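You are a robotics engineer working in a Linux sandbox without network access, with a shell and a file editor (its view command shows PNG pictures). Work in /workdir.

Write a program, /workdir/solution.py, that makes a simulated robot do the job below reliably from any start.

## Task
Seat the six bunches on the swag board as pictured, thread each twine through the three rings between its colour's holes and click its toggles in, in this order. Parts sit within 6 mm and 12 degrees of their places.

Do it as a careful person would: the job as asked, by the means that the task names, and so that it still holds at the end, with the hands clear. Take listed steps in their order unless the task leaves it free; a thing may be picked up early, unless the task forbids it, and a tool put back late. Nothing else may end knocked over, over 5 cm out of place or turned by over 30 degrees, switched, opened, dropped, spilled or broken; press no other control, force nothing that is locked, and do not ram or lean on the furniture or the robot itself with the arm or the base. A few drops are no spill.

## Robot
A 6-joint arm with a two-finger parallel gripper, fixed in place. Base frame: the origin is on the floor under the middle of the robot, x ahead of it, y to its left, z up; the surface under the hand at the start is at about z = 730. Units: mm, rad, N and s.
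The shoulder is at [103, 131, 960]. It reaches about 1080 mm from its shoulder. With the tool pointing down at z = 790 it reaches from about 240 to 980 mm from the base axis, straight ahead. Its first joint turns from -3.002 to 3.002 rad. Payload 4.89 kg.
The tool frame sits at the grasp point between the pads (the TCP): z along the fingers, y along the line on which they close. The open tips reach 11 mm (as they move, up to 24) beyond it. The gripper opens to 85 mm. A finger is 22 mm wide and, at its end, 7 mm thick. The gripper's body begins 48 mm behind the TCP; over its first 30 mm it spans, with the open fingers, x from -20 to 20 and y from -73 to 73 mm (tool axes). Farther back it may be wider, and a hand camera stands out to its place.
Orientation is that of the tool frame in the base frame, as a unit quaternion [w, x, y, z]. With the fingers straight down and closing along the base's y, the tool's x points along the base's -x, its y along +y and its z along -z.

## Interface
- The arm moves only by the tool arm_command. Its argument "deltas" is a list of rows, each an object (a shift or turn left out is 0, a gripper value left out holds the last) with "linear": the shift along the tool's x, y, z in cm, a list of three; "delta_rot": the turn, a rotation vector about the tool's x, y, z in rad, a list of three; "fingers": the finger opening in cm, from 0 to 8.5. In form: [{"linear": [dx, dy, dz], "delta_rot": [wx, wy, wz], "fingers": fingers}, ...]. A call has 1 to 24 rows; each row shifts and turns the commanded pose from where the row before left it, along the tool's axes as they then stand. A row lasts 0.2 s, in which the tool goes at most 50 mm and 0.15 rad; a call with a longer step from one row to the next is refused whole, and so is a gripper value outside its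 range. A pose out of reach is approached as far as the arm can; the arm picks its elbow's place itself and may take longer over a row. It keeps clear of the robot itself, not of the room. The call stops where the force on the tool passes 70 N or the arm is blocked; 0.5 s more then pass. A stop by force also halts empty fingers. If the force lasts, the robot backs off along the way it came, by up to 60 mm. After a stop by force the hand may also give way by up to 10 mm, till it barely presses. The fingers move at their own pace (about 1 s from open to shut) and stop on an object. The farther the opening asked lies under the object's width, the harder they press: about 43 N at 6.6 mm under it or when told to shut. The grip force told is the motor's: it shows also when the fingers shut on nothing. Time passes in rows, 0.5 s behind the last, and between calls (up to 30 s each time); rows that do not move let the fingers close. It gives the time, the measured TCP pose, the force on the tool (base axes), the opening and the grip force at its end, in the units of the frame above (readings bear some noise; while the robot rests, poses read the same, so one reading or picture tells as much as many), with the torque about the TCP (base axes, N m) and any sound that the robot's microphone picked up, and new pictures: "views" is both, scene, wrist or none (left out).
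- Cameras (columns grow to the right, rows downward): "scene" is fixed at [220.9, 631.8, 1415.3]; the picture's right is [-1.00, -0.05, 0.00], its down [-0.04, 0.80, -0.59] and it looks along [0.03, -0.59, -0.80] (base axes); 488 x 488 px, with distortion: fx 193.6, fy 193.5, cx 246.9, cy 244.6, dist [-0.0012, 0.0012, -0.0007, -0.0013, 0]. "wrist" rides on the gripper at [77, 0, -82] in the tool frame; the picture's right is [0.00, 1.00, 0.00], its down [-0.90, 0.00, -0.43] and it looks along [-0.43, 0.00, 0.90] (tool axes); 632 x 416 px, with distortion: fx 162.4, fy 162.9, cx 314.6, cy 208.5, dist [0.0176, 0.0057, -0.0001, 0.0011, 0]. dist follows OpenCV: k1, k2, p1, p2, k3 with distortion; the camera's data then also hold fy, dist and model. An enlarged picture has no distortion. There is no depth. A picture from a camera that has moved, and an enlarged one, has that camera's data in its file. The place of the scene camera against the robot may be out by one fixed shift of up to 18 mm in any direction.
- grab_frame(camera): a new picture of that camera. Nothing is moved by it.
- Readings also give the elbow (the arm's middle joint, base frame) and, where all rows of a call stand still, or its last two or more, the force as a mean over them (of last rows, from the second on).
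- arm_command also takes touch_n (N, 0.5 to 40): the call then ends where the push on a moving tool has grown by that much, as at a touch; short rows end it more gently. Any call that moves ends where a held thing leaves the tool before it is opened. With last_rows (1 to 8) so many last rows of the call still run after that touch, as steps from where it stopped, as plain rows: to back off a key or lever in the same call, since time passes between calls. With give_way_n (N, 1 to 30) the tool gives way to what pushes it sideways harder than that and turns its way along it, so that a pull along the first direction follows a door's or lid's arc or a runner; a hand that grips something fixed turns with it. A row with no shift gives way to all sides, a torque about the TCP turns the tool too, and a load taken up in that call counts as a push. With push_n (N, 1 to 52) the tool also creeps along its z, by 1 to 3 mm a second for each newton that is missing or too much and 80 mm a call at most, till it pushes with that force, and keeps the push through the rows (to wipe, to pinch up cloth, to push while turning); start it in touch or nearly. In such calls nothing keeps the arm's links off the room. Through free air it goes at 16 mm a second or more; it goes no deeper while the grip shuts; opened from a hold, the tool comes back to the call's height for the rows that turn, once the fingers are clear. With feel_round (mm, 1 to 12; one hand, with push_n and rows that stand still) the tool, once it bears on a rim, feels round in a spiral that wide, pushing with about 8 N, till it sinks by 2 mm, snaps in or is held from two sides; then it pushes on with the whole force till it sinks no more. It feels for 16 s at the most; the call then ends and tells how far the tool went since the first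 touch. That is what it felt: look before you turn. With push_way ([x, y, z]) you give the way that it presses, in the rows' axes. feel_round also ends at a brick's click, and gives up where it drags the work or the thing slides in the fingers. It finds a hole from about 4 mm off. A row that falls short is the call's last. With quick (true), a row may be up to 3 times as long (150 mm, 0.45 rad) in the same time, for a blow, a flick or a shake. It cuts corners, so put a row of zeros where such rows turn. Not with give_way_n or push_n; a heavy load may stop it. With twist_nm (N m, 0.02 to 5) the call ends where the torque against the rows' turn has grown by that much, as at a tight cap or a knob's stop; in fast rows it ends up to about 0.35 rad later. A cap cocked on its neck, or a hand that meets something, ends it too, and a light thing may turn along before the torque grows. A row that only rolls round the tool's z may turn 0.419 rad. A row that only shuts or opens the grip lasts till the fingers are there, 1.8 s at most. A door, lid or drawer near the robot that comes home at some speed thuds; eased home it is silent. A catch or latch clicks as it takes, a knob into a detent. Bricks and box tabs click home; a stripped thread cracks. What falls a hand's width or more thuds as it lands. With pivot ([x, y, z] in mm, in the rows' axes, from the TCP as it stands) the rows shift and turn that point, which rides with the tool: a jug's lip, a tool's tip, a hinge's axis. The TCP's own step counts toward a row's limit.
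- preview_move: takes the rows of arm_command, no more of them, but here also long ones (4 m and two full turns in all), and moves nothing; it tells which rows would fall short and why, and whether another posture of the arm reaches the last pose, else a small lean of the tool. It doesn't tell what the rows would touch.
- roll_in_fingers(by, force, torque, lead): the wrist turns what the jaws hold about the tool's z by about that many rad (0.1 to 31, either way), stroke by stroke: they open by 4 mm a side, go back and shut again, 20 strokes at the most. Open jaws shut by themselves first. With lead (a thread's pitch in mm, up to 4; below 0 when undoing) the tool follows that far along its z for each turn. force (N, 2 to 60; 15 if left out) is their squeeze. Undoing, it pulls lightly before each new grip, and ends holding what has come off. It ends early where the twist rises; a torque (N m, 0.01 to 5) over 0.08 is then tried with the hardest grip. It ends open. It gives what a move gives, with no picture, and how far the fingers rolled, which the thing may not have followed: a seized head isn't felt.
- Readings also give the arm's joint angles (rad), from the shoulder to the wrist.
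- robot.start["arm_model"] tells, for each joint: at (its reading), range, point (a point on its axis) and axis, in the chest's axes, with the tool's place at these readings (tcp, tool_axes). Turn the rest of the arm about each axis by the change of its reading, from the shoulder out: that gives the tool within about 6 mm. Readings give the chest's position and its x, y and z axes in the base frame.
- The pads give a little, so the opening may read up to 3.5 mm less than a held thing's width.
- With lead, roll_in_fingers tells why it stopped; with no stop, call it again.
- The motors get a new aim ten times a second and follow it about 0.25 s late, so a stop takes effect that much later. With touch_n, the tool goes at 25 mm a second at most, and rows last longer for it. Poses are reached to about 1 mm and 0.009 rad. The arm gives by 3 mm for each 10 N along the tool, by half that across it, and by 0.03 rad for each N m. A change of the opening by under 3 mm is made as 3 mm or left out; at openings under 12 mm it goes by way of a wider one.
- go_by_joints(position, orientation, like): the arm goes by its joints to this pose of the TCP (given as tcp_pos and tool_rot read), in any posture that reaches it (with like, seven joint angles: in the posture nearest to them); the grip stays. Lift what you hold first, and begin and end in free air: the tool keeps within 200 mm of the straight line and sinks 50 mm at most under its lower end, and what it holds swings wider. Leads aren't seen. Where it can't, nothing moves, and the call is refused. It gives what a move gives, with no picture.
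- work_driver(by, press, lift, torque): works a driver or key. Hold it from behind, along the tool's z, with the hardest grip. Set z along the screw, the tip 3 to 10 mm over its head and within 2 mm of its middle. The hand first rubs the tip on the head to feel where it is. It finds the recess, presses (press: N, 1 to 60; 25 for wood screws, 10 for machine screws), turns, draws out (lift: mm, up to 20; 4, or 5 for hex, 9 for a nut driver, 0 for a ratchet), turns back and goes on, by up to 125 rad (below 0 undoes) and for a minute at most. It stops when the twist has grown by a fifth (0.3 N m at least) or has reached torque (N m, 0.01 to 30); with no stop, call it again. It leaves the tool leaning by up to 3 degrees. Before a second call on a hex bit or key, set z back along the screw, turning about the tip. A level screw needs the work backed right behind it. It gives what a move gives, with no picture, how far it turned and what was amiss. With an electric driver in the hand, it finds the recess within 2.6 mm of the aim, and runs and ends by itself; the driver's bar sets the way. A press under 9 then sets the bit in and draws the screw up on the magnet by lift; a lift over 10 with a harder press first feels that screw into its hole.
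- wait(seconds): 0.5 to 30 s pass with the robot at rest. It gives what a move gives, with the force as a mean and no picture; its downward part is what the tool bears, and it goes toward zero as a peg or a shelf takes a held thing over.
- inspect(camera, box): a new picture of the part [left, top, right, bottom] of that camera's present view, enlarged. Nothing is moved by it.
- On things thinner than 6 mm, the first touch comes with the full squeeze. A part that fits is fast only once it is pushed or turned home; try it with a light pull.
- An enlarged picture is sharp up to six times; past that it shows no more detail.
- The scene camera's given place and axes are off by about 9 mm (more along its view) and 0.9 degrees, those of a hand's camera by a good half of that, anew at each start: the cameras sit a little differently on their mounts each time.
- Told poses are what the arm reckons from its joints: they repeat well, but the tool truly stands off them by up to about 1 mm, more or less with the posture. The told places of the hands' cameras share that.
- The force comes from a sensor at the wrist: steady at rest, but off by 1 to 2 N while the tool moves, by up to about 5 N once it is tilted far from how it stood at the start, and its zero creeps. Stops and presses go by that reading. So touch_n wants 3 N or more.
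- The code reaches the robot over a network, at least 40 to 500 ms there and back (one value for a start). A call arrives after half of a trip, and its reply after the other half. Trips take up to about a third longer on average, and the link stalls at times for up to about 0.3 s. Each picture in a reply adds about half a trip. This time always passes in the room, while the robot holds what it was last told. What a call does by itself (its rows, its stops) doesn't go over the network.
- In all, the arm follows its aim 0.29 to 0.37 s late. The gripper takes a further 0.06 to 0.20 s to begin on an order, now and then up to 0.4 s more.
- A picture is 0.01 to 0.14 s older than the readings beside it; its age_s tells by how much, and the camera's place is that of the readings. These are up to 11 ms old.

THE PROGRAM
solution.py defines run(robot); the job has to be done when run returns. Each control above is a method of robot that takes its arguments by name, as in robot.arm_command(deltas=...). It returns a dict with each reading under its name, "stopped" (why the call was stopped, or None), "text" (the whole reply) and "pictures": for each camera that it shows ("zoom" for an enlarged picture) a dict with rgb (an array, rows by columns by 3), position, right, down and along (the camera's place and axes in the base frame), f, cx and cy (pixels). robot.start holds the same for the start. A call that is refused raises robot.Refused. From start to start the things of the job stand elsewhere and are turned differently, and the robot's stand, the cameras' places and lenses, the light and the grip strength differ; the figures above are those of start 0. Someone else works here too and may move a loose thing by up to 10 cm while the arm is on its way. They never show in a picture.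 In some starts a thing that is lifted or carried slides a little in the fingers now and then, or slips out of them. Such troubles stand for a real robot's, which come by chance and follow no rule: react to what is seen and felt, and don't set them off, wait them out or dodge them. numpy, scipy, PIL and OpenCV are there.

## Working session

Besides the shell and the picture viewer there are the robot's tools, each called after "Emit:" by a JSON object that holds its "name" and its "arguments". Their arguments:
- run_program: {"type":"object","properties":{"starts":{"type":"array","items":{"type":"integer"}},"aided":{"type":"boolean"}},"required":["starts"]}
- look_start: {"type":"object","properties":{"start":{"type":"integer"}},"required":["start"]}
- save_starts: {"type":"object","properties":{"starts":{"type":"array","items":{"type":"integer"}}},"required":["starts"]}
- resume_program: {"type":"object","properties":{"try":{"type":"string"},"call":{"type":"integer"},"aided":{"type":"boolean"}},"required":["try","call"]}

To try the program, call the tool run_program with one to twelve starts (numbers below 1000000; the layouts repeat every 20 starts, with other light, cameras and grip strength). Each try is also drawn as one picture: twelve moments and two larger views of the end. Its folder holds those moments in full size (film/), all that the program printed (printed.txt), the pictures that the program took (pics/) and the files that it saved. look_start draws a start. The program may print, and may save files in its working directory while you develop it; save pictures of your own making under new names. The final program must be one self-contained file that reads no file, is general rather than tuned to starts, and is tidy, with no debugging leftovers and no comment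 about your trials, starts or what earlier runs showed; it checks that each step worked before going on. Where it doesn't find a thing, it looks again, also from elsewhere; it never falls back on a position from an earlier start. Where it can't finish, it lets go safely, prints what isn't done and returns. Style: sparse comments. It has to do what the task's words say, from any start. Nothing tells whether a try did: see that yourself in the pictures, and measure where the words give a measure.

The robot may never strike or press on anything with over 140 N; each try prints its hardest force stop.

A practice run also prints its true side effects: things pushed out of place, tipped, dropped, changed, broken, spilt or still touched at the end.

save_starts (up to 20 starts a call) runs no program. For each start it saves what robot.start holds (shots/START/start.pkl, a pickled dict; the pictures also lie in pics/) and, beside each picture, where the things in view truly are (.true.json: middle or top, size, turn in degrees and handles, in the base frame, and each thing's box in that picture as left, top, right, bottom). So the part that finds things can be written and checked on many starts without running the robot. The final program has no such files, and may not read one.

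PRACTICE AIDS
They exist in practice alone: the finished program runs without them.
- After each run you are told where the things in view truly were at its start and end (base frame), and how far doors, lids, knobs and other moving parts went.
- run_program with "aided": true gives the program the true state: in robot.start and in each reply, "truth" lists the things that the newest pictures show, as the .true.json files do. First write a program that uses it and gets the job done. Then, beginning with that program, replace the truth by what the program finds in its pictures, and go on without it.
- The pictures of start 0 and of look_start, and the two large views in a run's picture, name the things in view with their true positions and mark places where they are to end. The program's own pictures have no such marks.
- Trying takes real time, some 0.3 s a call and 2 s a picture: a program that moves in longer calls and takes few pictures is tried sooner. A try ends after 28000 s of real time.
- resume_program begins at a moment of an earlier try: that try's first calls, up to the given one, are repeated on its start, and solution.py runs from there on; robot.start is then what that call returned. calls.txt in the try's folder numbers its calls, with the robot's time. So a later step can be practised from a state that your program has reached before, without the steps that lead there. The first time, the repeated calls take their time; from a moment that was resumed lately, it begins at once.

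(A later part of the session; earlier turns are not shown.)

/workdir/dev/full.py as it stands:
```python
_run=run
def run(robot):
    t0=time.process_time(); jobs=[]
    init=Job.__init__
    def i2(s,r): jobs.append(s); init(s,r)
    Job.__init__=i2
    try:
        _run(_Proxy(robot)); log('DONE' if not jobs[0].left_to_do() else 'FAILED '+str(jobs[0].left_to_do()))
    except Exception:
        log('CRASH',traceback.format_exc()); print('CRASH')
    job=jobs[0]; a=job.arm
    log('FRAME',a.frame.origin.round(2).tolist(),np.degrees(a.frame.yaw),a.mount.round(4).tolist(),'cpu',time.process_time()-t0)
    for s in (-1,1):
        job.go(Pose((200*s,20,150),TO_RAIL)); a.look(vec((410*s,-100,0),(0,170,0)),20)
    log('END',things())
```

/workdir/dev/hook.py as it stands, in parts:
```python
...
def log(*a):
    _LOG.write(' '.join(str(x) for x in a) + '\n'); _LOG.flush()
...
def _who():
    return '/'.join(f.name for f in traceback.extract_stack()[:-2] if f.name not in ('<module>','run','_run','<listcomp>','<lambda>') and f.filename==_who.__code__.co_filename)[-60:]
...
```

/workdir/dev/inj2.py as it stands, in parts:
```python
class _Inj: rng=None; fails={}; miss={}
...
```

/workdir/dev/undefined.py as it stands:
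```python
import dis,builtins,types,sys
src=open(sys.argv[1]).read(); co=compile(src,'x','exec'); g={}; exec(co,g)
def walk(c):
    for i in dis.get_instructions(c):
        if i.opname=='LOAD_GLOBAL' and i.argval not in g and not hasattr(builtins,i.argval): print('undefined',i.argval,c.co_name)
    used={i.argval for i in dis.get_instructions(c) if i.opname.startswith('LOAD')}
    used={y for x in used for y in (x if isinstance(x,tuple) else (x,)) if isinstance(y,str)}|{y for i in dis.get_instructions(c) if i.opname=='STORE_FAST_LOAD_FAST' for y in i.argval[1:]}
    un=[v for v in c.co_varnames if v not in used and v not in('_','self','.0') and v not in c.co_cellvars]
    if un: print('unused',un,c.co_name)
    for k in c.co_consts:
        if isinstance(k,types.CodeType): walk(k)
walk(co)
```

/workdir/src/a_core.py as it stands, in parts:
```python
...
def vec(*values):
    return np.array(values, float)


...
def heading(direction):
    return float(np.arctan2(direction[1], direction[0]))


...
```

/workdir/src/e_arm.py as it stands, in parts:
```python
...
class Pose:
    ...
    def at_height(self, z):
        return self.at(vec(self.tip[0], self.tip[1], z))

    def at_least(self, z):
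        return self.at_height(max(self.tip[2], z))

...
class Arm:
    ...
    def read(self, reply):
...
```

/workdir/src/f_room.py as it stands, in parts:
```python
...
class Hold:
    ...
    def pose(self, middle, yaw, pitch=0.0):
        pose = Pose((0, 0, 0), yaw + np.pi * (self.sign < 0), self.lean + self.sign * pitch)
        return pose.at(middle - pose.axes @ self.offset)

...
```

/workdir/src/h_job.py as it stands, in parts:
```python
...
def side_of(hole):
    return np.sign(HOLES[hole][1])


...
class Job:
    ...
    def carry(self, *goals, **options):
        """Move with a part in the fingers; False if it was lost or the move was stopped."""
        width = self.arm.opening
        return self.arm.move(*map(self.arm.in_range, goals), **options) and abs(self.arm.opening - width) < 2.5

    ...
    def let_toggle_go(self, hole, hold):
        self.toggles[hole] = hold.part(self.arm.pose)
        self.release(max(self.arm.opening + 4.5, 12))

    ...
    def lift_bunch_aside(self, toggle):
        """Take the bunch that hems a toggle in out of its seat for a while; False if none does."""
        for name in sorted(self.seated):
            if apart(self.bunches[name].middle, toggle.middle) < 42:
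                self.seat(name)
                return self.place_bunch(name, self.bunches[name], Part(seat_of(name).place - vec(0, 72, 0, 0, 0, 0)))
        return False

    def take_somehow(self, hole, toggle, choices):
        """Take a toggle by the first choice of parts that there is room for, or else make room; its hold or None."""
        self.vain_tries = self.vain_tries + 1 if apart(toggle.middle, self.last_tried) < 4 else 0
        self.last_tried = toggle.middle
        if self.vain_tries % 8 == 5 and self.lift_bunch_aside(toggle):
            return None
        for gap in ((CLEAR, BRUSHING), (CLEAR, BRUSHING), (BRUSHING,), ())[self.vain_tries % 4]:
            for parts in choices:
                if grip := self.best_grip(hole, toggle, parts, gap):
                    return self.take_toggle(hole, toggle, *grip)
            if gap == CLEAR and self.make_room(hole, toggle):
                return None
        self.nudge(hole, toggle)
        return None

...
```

```bash
cd /workdir && for r in 070 071; do dev/lg ${r}_start251 | dev/f 130 | cut -c1-110| head -70; echo; done
```

```text
>> #0 thread red
<< #4 mt = [-287.9 118.7 8.3] r7 p12.2 y49.4 s0.99 | red e [ 1.1 -1. 0.2] 131 102
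>> #4 draw 1 [-287.9 118.7 8.3] r7 p12.2 y49.4 s0.99 [-275. 128. 17.8] r0 p0.0 y90.0 s0.00
>> #4 tow 1 [-287.9 118.7 8.3] r7 p12.2 y49.4 s0.99 31.12
>> #4 tow 1 [-287.9 118.7 8.3] r7 p12.2 y49.4 s0.99 20
>> #4 nudge 1 [-287.9 118.7 8.3] r7 p12.2 y49.4 s0.99
#7 move [-298. 112.8 11.2] [450. 0. 0.] err [-0.1 0.2 2.5] F [-1.3 -1.8 1.4] o 0.0 STOP row 10: touch 501.9
<< #14 mt = [-291.7 120.2 9.5] r-1 p19.2 y55.7 s0.98 | red e [ 1.1 -0.8 0.9] 119 108
>> #14 fetch 1 [-291.7 120.2 9.5] r-1 p19.2 y55.7 s0.98 -321.00
>> #14 tow 1 [-291.7 120.2 9.5] r-1 p19.2 y55.7 s0.98 27.34
>> #14 tow 1 [-291.7 120.2 9.5] r-1 p19.2 y55.7 s0.98 20
>> #14 nudge 1 [-291.7 120.2 9.5] r-1 p19.2 y55.7 s0.98
<< #24 mt = [-291.9 118.5 8.6] r-1 p11.0 y51.9 s0.97 | red e [ 1.1 -1.1 1.4] 124 101
>> #24 draw 1 [-291.9 118.5 8.6] r-1 p11.0 y51.9 s0.97 [-275. 128. 17.8] r0 p0.0 y90.0 s0.00
>> #24 tow 1 [-291.9 118.5 8.6] r-1 p11.0 y51.9 s0.97 27.06
>> #24 tow 1 [-291.9 118.5 8.6] r-1 p11.0 y51.9 s0.97 20
>> #24 nudge 1 [-291.9 118.5 8.6] r-1 p11.0 y51.9 s0.97
<< #34 mt = [-293.8 119.9 6.5] r0 p0.0 y50.6 s0.97 | red e [ 0.8 -1.1 -1.6] 105 96
>> #34 fetch 1 [-293.8 119.9 6.5] r0 p0.0 y50.6 s0.97 -321.00
>> #34 nudge 1 [-293.8 119.9 6.5] r0 p0.0 y50.6 s0.97
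#37 move [-299.7 123.1 11.1] [480. 0. 0.] err [-0.2 -0.1 3. ] F [-1.9 -0.8 1.2] o 0.0 STOP row 10: touch 602.3
<< #44 mt = [-298.1 120.2 9.8] r14 p19.9 y59.2 s0.99 | red e [ 0.7 -1.4 0.3] 27 110
>> #44 fetch 1 [-298.1 120.2 9.8] r14 p19.9 y59.2 s0.99 -321.00
>> #44 tow 1 [-298.1 120.2 9.8] r14 p19.9 y59.2 s0.99 20.86
>> #44 tow 1 [-298.1 120.2 9.8] r14 p19.9 y59.2 s0.99 20
<< #46 best_grip = [Pose([-296.2 122.2 8.3],[ 53.7 20.6 -15. ]), body, 20.00]
<< #50 take = Hold([-2.4 0. -2.8],0)
>> #51 lay 1 Hold([-2.4 0. -2.8],0) -321.00
<< #65 mt = [-355.1 59.6 6.5] r0 p0.0 y38.4 s0.99 | red e [ 1.1 -1.4 0.4] 129 90
>> #66 seat teal
<< #70 measure_bunch = [-274.1 127.3 17.1] r0 p-0.5 y89.3 s0.78 | willow err [0.9 1.2 0.5] -1 0
>> #70 feed 1 [-355.1 59.6 6.5] r0 p0.0 y38.4 s0.99 Pose([-363.3 53.1 2.8],[38.4 0. 0. ]) [-274.1 127.3 17.1] 
<< #74 take = Hold([10.9 0. -3.9],-0)
<< #84 mt = [-280.9 129.2 10.4] r19 p22.7 y-6.9 s0.96 | red e [ 0.1 -0.7 1.1] -33 113
>> #84 draw 1 [-280.9 129.2 10.4] r19 p22.7 y-6.9 s0.96 [-274.1 127.3 17.1] r0 p-0.5 y89.3 s0.78
<< #85 best_grip = [Pose([-254. 126. 13.8],[-6.9 -1.3 0. ]), pin, 12.00]
<< #89 take = Hold([-26.6 -0. 3.5],-24)
>> #91 lay 1 Hold([-26.6 -0. 3.5],-24) -230.06
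<< #101 mt = [-229.6 157.8 22.5] r0 p0.0 y2.1 s0.99 | red e [ 0.1 -0.4 1.4] -88 90
FAILED enough 8

>> #0 thread red
<< #4 mt = [-297. 122.9 6.5] r0 p0.0 y41.0 s0.96 | red e [ 0.3 -0.8 1.4] -49 90
>> #4 fetch 1 [-297. 122.9 6.5] r0 p0.0 y41.0 s0.96 -321.00
>> #4 tow 1 [-297. 122.9 6.5] r0 p0.0 y41.0 s0.96 22.03
>> #4 tow 1 [-297. 122.9 6.5] r0 p0.0 y41.0 s0.96 20
>> #4 nudge 1 [-297. 122.9 6.5] r0 p0.0 y41.0 s0.96
<< #14 mt = [-297.1 122.8 6.5] r0 p0.0 y41.1 s0.93 | red e [ 0.2 -0.9 1.4] -49 90
>> #14 fetch 1 [-297.1 122.8 6.5] r0 p0.0 y41.1 s0.93 -321.00
>> #14 tow 1 [-297.1 122.8 6.5] r0 p0.0 y41.1 s0.93 21.92
>> #14 tow 1 [-297.1 122.8 6.5] r0 p0.0 y41.1 s0.93 20
>> #14 nudge 1 [-297.1 122.8 6.5] r0 p0.0 y41.1 s0.93
#17 move [-296.2 121.5 11.1] [390. 0. 0.] err [-0.1 -0.2 0.4] F [-0.7 -0.8 1.9] o 0.0 STOP row 10: touch 1641.
<< #24 mt = [-297. 122.8 6.5] r0 p0.0 y40.5 s0.96 | red e [ 0.3 -0.9 1.4] -49 90
>> #24 fetch 1 [-297. 122.8 6.5] r0 p0.0 y40.5 s0.96 -321.00
>> #24 nudge 1 [-297. 122.8 6.5] r0 p0.0 y40.5 s0.96
#27 move [-296.2 121.6 11.1] [390. 0. 0.] err [-0. 0.4 0.6] F [-1.3 -1. 2.2] o 0.0 STOP row 10: touch 1668.1
<< #34 mt = [-297.2 123.1 6.5] r0 p0.0 y40.8 s0.96 | red e [ 0.1 -0.6 1.4] -49 90
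>> #34 fetch 1 [-297.2 123.1 6.5] r0 p0.0 y40.8 s0.96 -321.00
>> #34 nudge 1 [-297.2 123.1 6.5] r0 p0.0 y40.8 s0.96
#37 move [-304.1 127.2 11.1] [480. 0. 0.] err [-0.3 0.3 0.5] F [-1.1 -0.4 2.4] o 0.0 STOP row 10: touch 1694.7
<< #44 mt = [-297.1 122.8 6.5] r0 p0.0 y41.0 s0.95 | red e [ 0.2 -0.8 1.4] -49 90
>> #44 fetch 1 [-297.1 122.8 6.5] r0 p0.0 y41.0 s0.95 -321.00
>> #44 tow 1 [-297.1 122.8 6.5] r0 p0.0 y41.0 s0.95 21.89
>> #44 tow 1 [-297.1 122.8 6.5] r0 p0.0 y41.0 s0.95 20
>> #44 nudge 1 [-297.1 122.8 6.5] r0 p0.0 y41.0 s0.95
#47 move [-303.9 126.9 11.1] [480. 0. 0.] err [-0.2 -0.3 0.4] F [-1.3 -1.2 2.4] o 0.0 STOP row 10: touch 1729.
<< #54 mt = [-297.1 122.7 6.5] r0 p0.0 y40.7 s0.96 | red e [ 0.2 -1. 1.4] -49 90
>> #54 fetch 1 [-297.1 122.7 6.5] r0 p0.0 y40.7 s0.96 -321.00
>> #54 seat teal
<< #58 measure_bunch = [-274. 127.5 17.7] r-0 p-0.0 y89.9 s0.79 | willow err [0.8 0.7 0.6] 0 0
>> #58 place_bunch teal [-274. 127.5 17.7] r-0 p-0.0 y89.9 s0.79 [-275. 56. 17.8] r0 p0.0 y90.0 s0.00
<< #62 take = Hold([0. 0. 2.2],-0)
#66 move [-275.2 56.2 18. ] [90. -0. 0.] err [0.1 0.4 1.8] F [-1.3 -1.9 2.7] o 4.9 STOP row 6: touch 1767.2
<< #69 place_bunch = True
<< #73 mt = [-297.3 122.7 6.5] r0 p0.0 y40.6 s0.96 | red e [ 0. -1. 1.4] -49 90
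>> #73 fetch 1 [-297.3 122.7 6.5] r0 p0.0 y40.6 s0.96 -321.09
>> #73 nudge 1 [-297.3 122.7 6.5] r0 p0.0 y40.6 s0.96
#76 move [-281.1 127.8 11.1] [330. 0. 0.] err [-0.1 -0.3 0.6] F [-1.1 -0.8 3. ] o 0.0 STOP row 10: touch 1794.
<< #83 mt = [-297.1 122.8 6.5] r0 p0.0 y40.2 s0.96 | red e [ 0.2 -1. 1.4] -49 90
>> #83 fetch 1 [-297.1 122.8 6.5] r0 p0.0 y40.2 s0.96 -321.09
>> #83 nudge 1 [-297.1 122.8 6.5] r0 p0.0 y40.2 s0.96
<< #93 mt = [-284.4 120. 6.5] r0 p0.0 y49.9 s0.98 | red e [ 0.4 -1.1 1.4] -40 90
>> #93 fetch 1 [-284.4 120. 6.5] r0 p0.0 y49.9 s0.98 -321.09
>> #93 tow 1 [-284.4 120. 6.5] r0 p0.0 y49.9 s0.98 34.69
>> #93 tow 1 [-284.4 120. 6.5] r0 p0.0 y49.9 s0.98 20
>> #93 nudge 1 [-284.4 120. 6.5] r0 p0.0 y49.9 s0.98
#96 move [-285.6 113.9 11.1] [450. 0. 0.] err [-0.5 -0. 0.6] F [-1.1 0.1 1.4] o 0.0 STOP row 10: touch 1856.6
<< #103 mt = [-285.2 119.1 6.5] r0 p0.0 y50.2 s0.97 | red e [ 0.3 -1.2 1.4] -40 90
>> #103 fetch 1 [-285.2 119.1 6.5] r0 p0.0 y50.2 s0.97 -321.09
>> #103 tow 1 [-285.2 119.1 6.5] r0 p0.0 y50.2 s0.97 33.88
>> #103 tow 1 [-285.2 119.1 6.5] r0 p0.0 y50.2 s0.97 20
<< #104 best_grip = [Pose([-283.3 120.8 4.1],[50.2 12. -8. ]), body, 20.00]
<< #108 take = Hold([-1.2 -0. -1.8],12)
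>> #109 lay 1 Hold([-1.2 -0. -1.8],12) -321.09
>> #119 seat teal
<< #123 measure_bunch = [-275.1 56.5 17.5] r-0 p-0.4 y89.9 s0.78 | willow err [0.5 1.2 0.7] 0 0
>> #123 place_bunch teal [-275.1 56.5 17.5] r-0 p-0.4 y89.9 s0.78 [-275. 128. 17.8] r0 p0.0 y90.0 s0.00 False
<< #127 take = Hold([-0.3 0. 1.7],0)
#131 move [-275.1 127.9 17.5] [90. 0. 0.] err [-0.3 -0.4 1.7] F [-1.7 -0.8 1.9] o 4.9 STOP row 6: touch 1925.7
<< #134 place_bunch = True
<< #138 measure_bunch = [-275.2 127.2 17.5] r0 p-0.5 y89.9 s0.79 | willow err [1.1 0.4 0.9] 0 0
<< #142 mt = [-353.9 59.6 6.5] r0 p0.0 y37.4 s0.99 | red e [ 0.3 -0.8 0.4] -50 90
>> #143 seat teal
<< #147 measure_bunch = [-275.1 127.2 17.2] r0 p-0.5 y89.8 s0.81 | willow err [1.1 0.4 0.5] 0 0
>> #147 feed 1 [-353.9 59.6 6.5] r0 p0.0 y37.4 s0.99 Pose([-362.2 53.2 2.8],[37.4 0. 0. ]) [-275.1 127.2 17.2]
<< #151 take = Hold([10.6 -0. -3.1],0)
<< #161 mt = [-282. 128.4 11.1] r11 p25.2 y-8.5 s0.91 | red e [ 0.3 -0.2 2. ] -96 115
>> #161 draw 1 [-282. 128.4 11.1] r11 p25.2 y-8.5 s0.91 [-275.1 127.2 17.2] r0 p-0.5 y89.8 s0.81
<< #162 best_grip = [Pose([-255.5 123.4 15.7],[-11.9 1.4 -7.2]), pin, 12.00]
<< #166 take = Hold([-26.7 0. 3.7],-24)
```

```bash
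cd /workdir && sed -i 's/self.vain_tries % 8 == 5/self.vain_tries % 8 == 7/' src/h_job.py && python3 - <<'EOF'
s=open('/workdir/dev/full.py').read()
open('/workdir/dev/inj3.py','w').write('''class _Inj: rng=None; left={}; park=False
def _rng(a):
    if _Inj.rng is None: _Inj.rng=np.random.default_rng(int(a.robot.start['pictures']['wrist']['rgb'].sum())+int(open('/workdir/dev/seed').read()))
    return _Inj.rng
_lay=Job.lay
def _lay2(s,hole,hold,u):
    r=_rng(s.arm); a=s.arm; side=side_of(hole)
    k=int(np.argmin([abs(abs(u)+44-x) for x in (275,185,95)]))
    if hole not in _Inj.left: _Inj.left[hole]=int(r.integers(3))
    if 'draw' in _who() and _Inj.left[hole]==k:
        _Inj.left[hole]=None
        yaw=heading((-side,0))+r.choice([-1,1])*r.uniform(0.5,0.85)
        p=hold.pose(vec(u+side*r.uniform(14,20),120.7,19),yaw)
        s.carry(a.aim.at_height(40),p.at_height(40),p.at_least(19),step=8)
        log('DROP at',a.pose.tip,np.degrees(yaw)); s.let_toggle_go(hole,hold); _Inj.park=True
        return
    return _lay(s,hole,hold,u)
Job.lay=_lay2
_ts=Job.take_somehow
def _ts2(s,hole,toggle,choices):
    if _Inj.park:
        _Inj.park=False; log('FORCED park')
        if s.lift_bunch_aside(toggle): return None
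    return _ts(s,hole,toggle,choices)
Job.take_somehow=_ts2
'''+s)
EOF
dev/mk inj3
```

```text
(no output)
```

Emit:
{"name": "run_program", "arguments": {"starts": [260,263,266,270,277,278], "aided": true}}

```text
start 260: the program ran to its end; ended at 1455 s after 842 calls; force stops 0; side effects: none; picture: runs/072_start260/film.png
truly, at the start (base frame, mm): ringed willow bunch middle [539.0, -366.0, 759.0], turned 45.0 degrees; ringed bud bunch middle [688.0, -218.0, 759.0], turned 45.0 degrees; ringed berry bunch middle [391.0, -515.0, 759.0], turned 45.0 degrees; ringed fern bunch middle [762.0, -143.0, 759.0], turned 45.0 degrees; ringed heather bunch middle [465.0, -440.0, 759.0], turned 45.0 degrees; ringed eucalyptus bunch middle [614.0, -292.0, 759.0], turned 45.0 degrees; red twine middle [251.0, -520.0, 743.0]; red toggle middle [333.0, -633.0, 747.0], turned 45.0 degrees; red toggle middle [364.0, -602.0, 747.0], turned 45.0 degrees; blue twine middle [767.0, -3.0, 743.0]; blue toggle middle [881.0, -86.0, 747.0], turned 45.0 degrees; blue toggle middle [850.0, -117.0, 747.0], turned 45.0 degrees
truly, at the end (base frame, mm): ringed willow bunch middle [261.0, -403.0, 759.0], turned 45.0 degrees; ringed bud bunch middle [325.0, -338.0, 759.0], turned 45.0 degrees; ringed berry bunch middle [388.0, -276.0, 759.0], turned 45.0 degrees; ringed fern bunch middle [523.0, -141.0, 759.0], turned 45.0 degrees; ringed heather bunch middle [587.0, -77.0, 759.0], turned 45.0 degrees; ringed eucalyptus bunch middle [650.0, -14.0, 759.0], turned 45.0 degrees; red twine middle [267.0, -324.0, 756.0]; red toggle middle [153.0, -393.0, 767.0], turned 150.0 degrees; red toggle middle [377.0, -169.0, 767.0], turned -70.0 degrees; blue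 twine middle [576.0, -15.0, 756.0]; blue toggle middle [641.0, 95.0, 767.0], turned -129.0 degrees; blue toggle middle [417.0, -129.0, 767.0], turned -81.0 degrees; swag board middle [509.0, -262.0, 743.0], turned 45.0 degrees; swag leaflet middle [809.0, -485.0, 863.0], turned -146.0 degrees
Done: six bunches seated, two twines threaded, four toggles in.

start 263: the program ran to its end; ended at 1039 s after 740 calls; force stops 0; side effects: none; picture: runs/072_start263/film.png
truly, at the start (base frame, mm): ringed willow bunch middle [590.0, -78.0, 759.0], turned 90.0 degrees; ringed bud bunch middle [590.0, 132.0, 759.0], turned 90.0 degrees; ringed berry bunch middle [590.0, -288.0, 759.0], turned 90.0 degrees; ringed fern bunch middle [590.0, 238.0, 759.0], turned 90.0 degrees; ringed heather bunch middle [590.0, -182.0, 759.0], turned 90.0 degrees; ringed eucalyptus bunch middle [590.0, 28.0, 759.0], turned 90.0 degrees; red twine middle [495.0, -390.0, 743.0]; red toggle middle [633.0, -412.0, 747.0], turned 90.0 degrees; red toggle middle [633.0, -368.0, 747.0], turned 90.0 degrees; blue twine middle [495.0, 340.0, 743.0]; blue toggle middle [633.0, 362.0, 747.0], turned 90.0 degrees; blue toggle middle [633.0, 318.0, 747.0], turned 90.0 degrees
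truly, at the end (base frame, mm): ringed willow bunch middle [419.0, -300.0, 759.0], turned 89.0 degrees; ringed bud bunch middle [419.0, -210.0, 759.0], turned 90.0 degrees; ringed berry bunch middle [419.0, -120.0, 759.0], turned 90.0 degrees; ringed fern bunch middle [420.0, 71.0, 759.0], turned 90.0 degrees; ringed heather bunch middle [419.0, 160.0, 759.0], turned 90.0 degrees; ringed eucalyptus bunch middle [420.0, 251.0, 759.0], turned 90.0 degrees; red twine middle [368.0, -246.0, 756.0]; red toggle middle [336.0, -370.0, 767.0], turned -90.0 degrees; red toggle middle [336.0, -53.0, 767.0], turned 95.0 degrees; blue twine middle [368.0, 198.0, 756.0]; blue toggle middle [336.0, 320.0, 767.0], turned -88.0 degrees; blue toggle middle [336.0, 3.0, 767.0], turned 59.0 degrees; swag board middle [495.0, -25.0, 743.0], turned 90.0 degrees
Done: six bunches seated, two twines threaded, four toggles in.

start 266: the program ran to its end; ended at 1102 s after 776 calls; force stops 0; side effects: none; picture: runs/072_start266/film.png
truly, at the start (base frame, mm): ringed willow bunch middle [539.0, -437.0, 759.0], turned 45.0 degrees; ringed bud bunch middle [688.0, -288.0, 759.0], turned 45.0 degrees; ringed berry bunch middle [391.0, -585.0, 759.0], turned 45.0 degrees; ringed fern bunch middle [762.0, -214.0, 759.0], turned 45.0 degrees; ringed heather bunch middle [465.0, -511.0, 759.0], turned 45.0 degrees; ringed eucalyptus bunch middle [614.0, -362.0, 759.0], turned 45.0 degrees; red twine middle [251.0, -590.0, 743.0]; red toggle middle [334.0, -704.0, 747.0], turned 45.0 degrees; red toggle middle [365.0, -673.0, 747.0], turned 45.0 degrees; blue twine middle [767.0, -74.0, 743.0]; blue toggle middle [881.0, -156.0, 747.0], turned 45.0 degrees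; blue toggle middle [850.0, -187.0, 747.0], turned 45.0 degrees; swag board middle [509.0, -332.0, 743.0], turned 45.0 degrees; swag leaflet middle [748.0, -616.0, 863.0], turned -128.0 degrees
truly, at the end (base frame, mm): ringed willow bunch middle [262.0, -472.0, 759.0], turned 45.0 degrees; ringed bud bunch middle [325.0, -409.0, 759.0], turned 45.0 degrees; ringed berry bunch middle [389.0, -346.0, 759.0], turned 45.0 degrees; ringed fern bunch middle [522.0, -210.0, 759.0], turned 46.0 degrees; ringed heather bunch middle [587.0, -147.0, 759.0], turned 45.0 degrees; ringed eucalyptus bunch middle [651.0, -84.0, 759.0], turned 45.0 degrees; red twine middle [257.0, -398.0, 755.0]; red toggle middle [153.0, -464.0, 767.0], turned 174.0 degrees; red toggle middle [377.0, -240.0, 767.0], turned -9.0 degrees; blue twine middle [576.0, -85.0, 756.0]; blue toggle middle [641.0, 24.0, 767.0], turned -137.0 degrees; blue toggle middle [417.0, -200.0, 767.0], turned -16.0 degrees; swag board middle [509.0, -332.0, 743.0], turned 45.0 degrees
Done: six bunches seated, two twines threaded, four toggles in.

start 270: the program ran to its end; ended at 1177 s after 748 calls; force stops 0; side effects: none; picture: runs/072_start270/film.png
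truly, at the start (base frame, mm): ringed willow bunch middle [590.0, 72.0, 759.0], turned 90.0 degrees; ringed bud bunch middle [590.0, 282.0, 759.0], turned 90.0 degrees; ringed berry bunch middle [590.0, -138.0, 759.0], turned 90.0 degrees; ringed fern bunch middle [590.0, 388.0, 759.0], turned 90.0 degrees; ringed heather bunch middle [590.0, -32.0, 759.0], turned 90.0 degrees; ringed eucalyptus bunch middle [590.0, 178.0, 759.0], turned 90.0 degrees; red twine middle [495.0, -240.0, 743.0]; red toggle middle [633.0, -262.0, 747.0], turned 90.0 degrees; red toggle middle [633.0, -218.0, 747.0], turned 90.0 degrees; blue twine middle [495.0, 490.0, 743.0]; blue toggle middle [633.0, 512.0, 747.0], turned 90.0 degrees; blue toggle middle [633.0, 468.0, 747.0], turned 90.0 degrees; swag leaflet middle [868.0, 55.0, 863.0], turned -91.0 degrees
truly, at the end (base frame, mm): ringed willow bunch middle [420.0, -149.0, 759.0], turned 90.0 degrees; ringed bud bunch middle [419.0, -60.0, 759.0], turned 90.0 degrees; ringed berry bunch middle [420.0, 31.0, 759.0], turned 90.0 degrees; ringed fern bunch middle [420.0, 220.0, 759.0], turned 90.0 degrees; ringed heather bunch middle [421.0, 310.0, 759.0], turned 91.0 degrees; ringed eucalyptus bunch middle [419.0, 399.0, 759.0], turned 88.0 degrees; red twine middle [369.0, -95.0, 756.0]; red toggle middle [336.0, -220.0, 767.0], turned -65.0 degrees; red toggle middle [336.0, 97.0, 767.0], turned -145.0 degrees; blue twine middle [368.0, 345.0, 754.0]; blue toggle middle [336.0, 470.0, 767.0], turned -89.0 degrees; blue toggle middle [336.0, 153.0, 767.0], turned -120.0 degrees; swag board middle [495.0, 125.0, 743.0], turned 90.0 degrees
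Done: six bunches seated, two twines threaded, four toggles in.

start 277: the program ran to its end; ended at 1078 s after 768 calls; force stops 0; side effects: none; picture: runs/072_start277/film.png
truly, at the start (base frame, mm): ringed willow bunch middle [539.0, -437.0, 759.0], turned 45.0 degrees; ringed bud bunch middle [688.0, -288.0, 759.0], turned 45.0 degrees; ringed berry bunch middle [391.0, -585.0, 759.0], turned 45.0 degrees; ringed fern bunch middle [762.0, -214.0, 759.0], turned 45.0 degrees; ringed heather bunch middle [465.0, -511.0, 759.0], turned 45.0 degrees; ringed eucalyptus bunch middle [614.0, -363.0, 759.0], turned 45.0 degrees; red twine middle [251.0, -590.0, 743.0]; red toggle middle [333.0, -704.0, 747.0], turned 45.0 degrees; red toggle middle [364.0, -673.0, 747.0], turned 45.0 degrees; blue twine middle [767.0, -74.0, 743.0]; blue toggle middle [881.0, -157.0, 747.0], turned 45.0 degrees; blue toggle middle [850.0, -188.0, 747.0], turned 45.0 degrees; swag board middle [509.0, -332.0, 743.0], turned 45.0 degrees
truly, at the end (base frame, mm): ringed willow bunch middle [260.0, -473.0, 759.0], turned 45.0 degrees; ringed bud bunch middle [324.0, -410.0, 759.0], turned 45.0 degrees; ringed berry bunch middle [388.0, -346.0, 759.0], turned 45.0 degrees; ringed fern bunch middle [523.0, -211.0, 759.0], turned 45.0 degrees; ringed heather bunch middle [587.0, -148.0, 759.0], turned 46.0 degrees; ringed eucalyptus bunch middle [649.0, -84.0, 760.0], turned 45.0 degrees; red twine middle [261.0, -399.0, 756.0]; red toggle middle [153.0, -464.0, 767.0], turned 164.0 degrees; red toggle middle [377.0, -240.0, 767.0], turned -128.0 degrees; blue twine middle [578.0, -77.0, 754.0]; blue toggle middle [641.0, 24.0, 767.0], turned -132.0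 degrees; blue toggle middle [416.0, -201.0, 767.0], turned -141.0 degrees; swag board middle [509.0, -332.0, 743.0], turned 45.0 degrees; swag leaflet middle [828.0, -571.0, 863.0], turned -145.0 degrees
Done: six bunches seated, two twines threaded, four toggles in.

start 278: the program ran to its end; ended at 1161 s after 763 calls; force stops 0; side effects: none; picture: runs/072_start278/film.png
truly, at the start (base frame, mm): ringed willow bunch middle [539.0, -437.0, 759.0], turned 45.0 degrees; ringed bud bunch middle [688.0, -288.0, 759.0], turned 45.0 degrees; ringed berry bunch middle [391.0, -585.0, 759.0], turned 45.0 degrees; ringed fern bunch middle [823.0, -247.0, 759.0], turned -134.0 degrees; ringed heather bunch middle [465.0, -511.0, 759.0], turned 45.0 degrees; ringed eucalyptus bunch middle [614.0, -362.0, 759.0], turned 45.0 degrees; red twine middle [251.0, -590.0, 743.0]; red toggle middle [334.0, -704.0, 747.0], turned 45.0 degrees; red toggle middle [365.0, -673.0, 747.0], turned 45.0 degrees; blue twine middle [767.0, -74.0, 743.0]; blue toggle middle [881.0, -156.0, 747.0], turned 45.0 degrees; blue toggle middle [850.0, -187.0, 747.0], turned 45.0 degrees
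truly, at the end (base frame, mm): ringed willow bunch middle [261.0, -474.0, 759.0], turned 44.0 degrees; ringed bud bunch middle [324.0, -410.0, 759.0], turned 45.0 degrees; ringed berry bunch middle [388.0, -346.0, 759.0], turned 44.0 degrees; ringed fern bunch middle [522.0, -211.0, 759.0], turned 45.0 degrees; ringed heather bunch middle [585.0, -147.0, 759.0], turned 45.0 degrees; ringed eucalyptus bunch middle [650.0, -85.0, 759.0], turned 45.0 degrees; red twine middle [262.0, -399.0, 755.0]; red toggle middle [377.0, -240.0, 767.0], turned -161.0 degrees; blue twine middle [575.0, -86.0, 756.0]; blue toggle middle [641.0, 24.0, 767.0], turned -134.0 degrees; blue toggle middle [417.0, -200.0, 767.0], turned -81.0 degrees; swag board middle [509.0, -332.0, 743.0], turned 45.0 degrees
Done: six bunches seated, two twines threaded, four toggles in.
```

```bash
cd /workdir && cat src/[a-h]_*.py > solution.py && cat src/[a-h]_*.py > /tmp/all.py; python3 dev/undefined.py /tmp/all.py; awk 'length>120' /tmp/all.py; wc -l solution.py; ls src; ls runs | tail -5; grep -n "truth\|FORCED\|INJ\|open(" solution.py | head
```

```text
1767 solution.py
a_core.py
b_board.py
c_bunch.py
d_toggle.py
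e_arm.py
f_room.py
g_locate.py
h_job.py
072_start263
072_start266
072_start270
072_start277
072_start278
```

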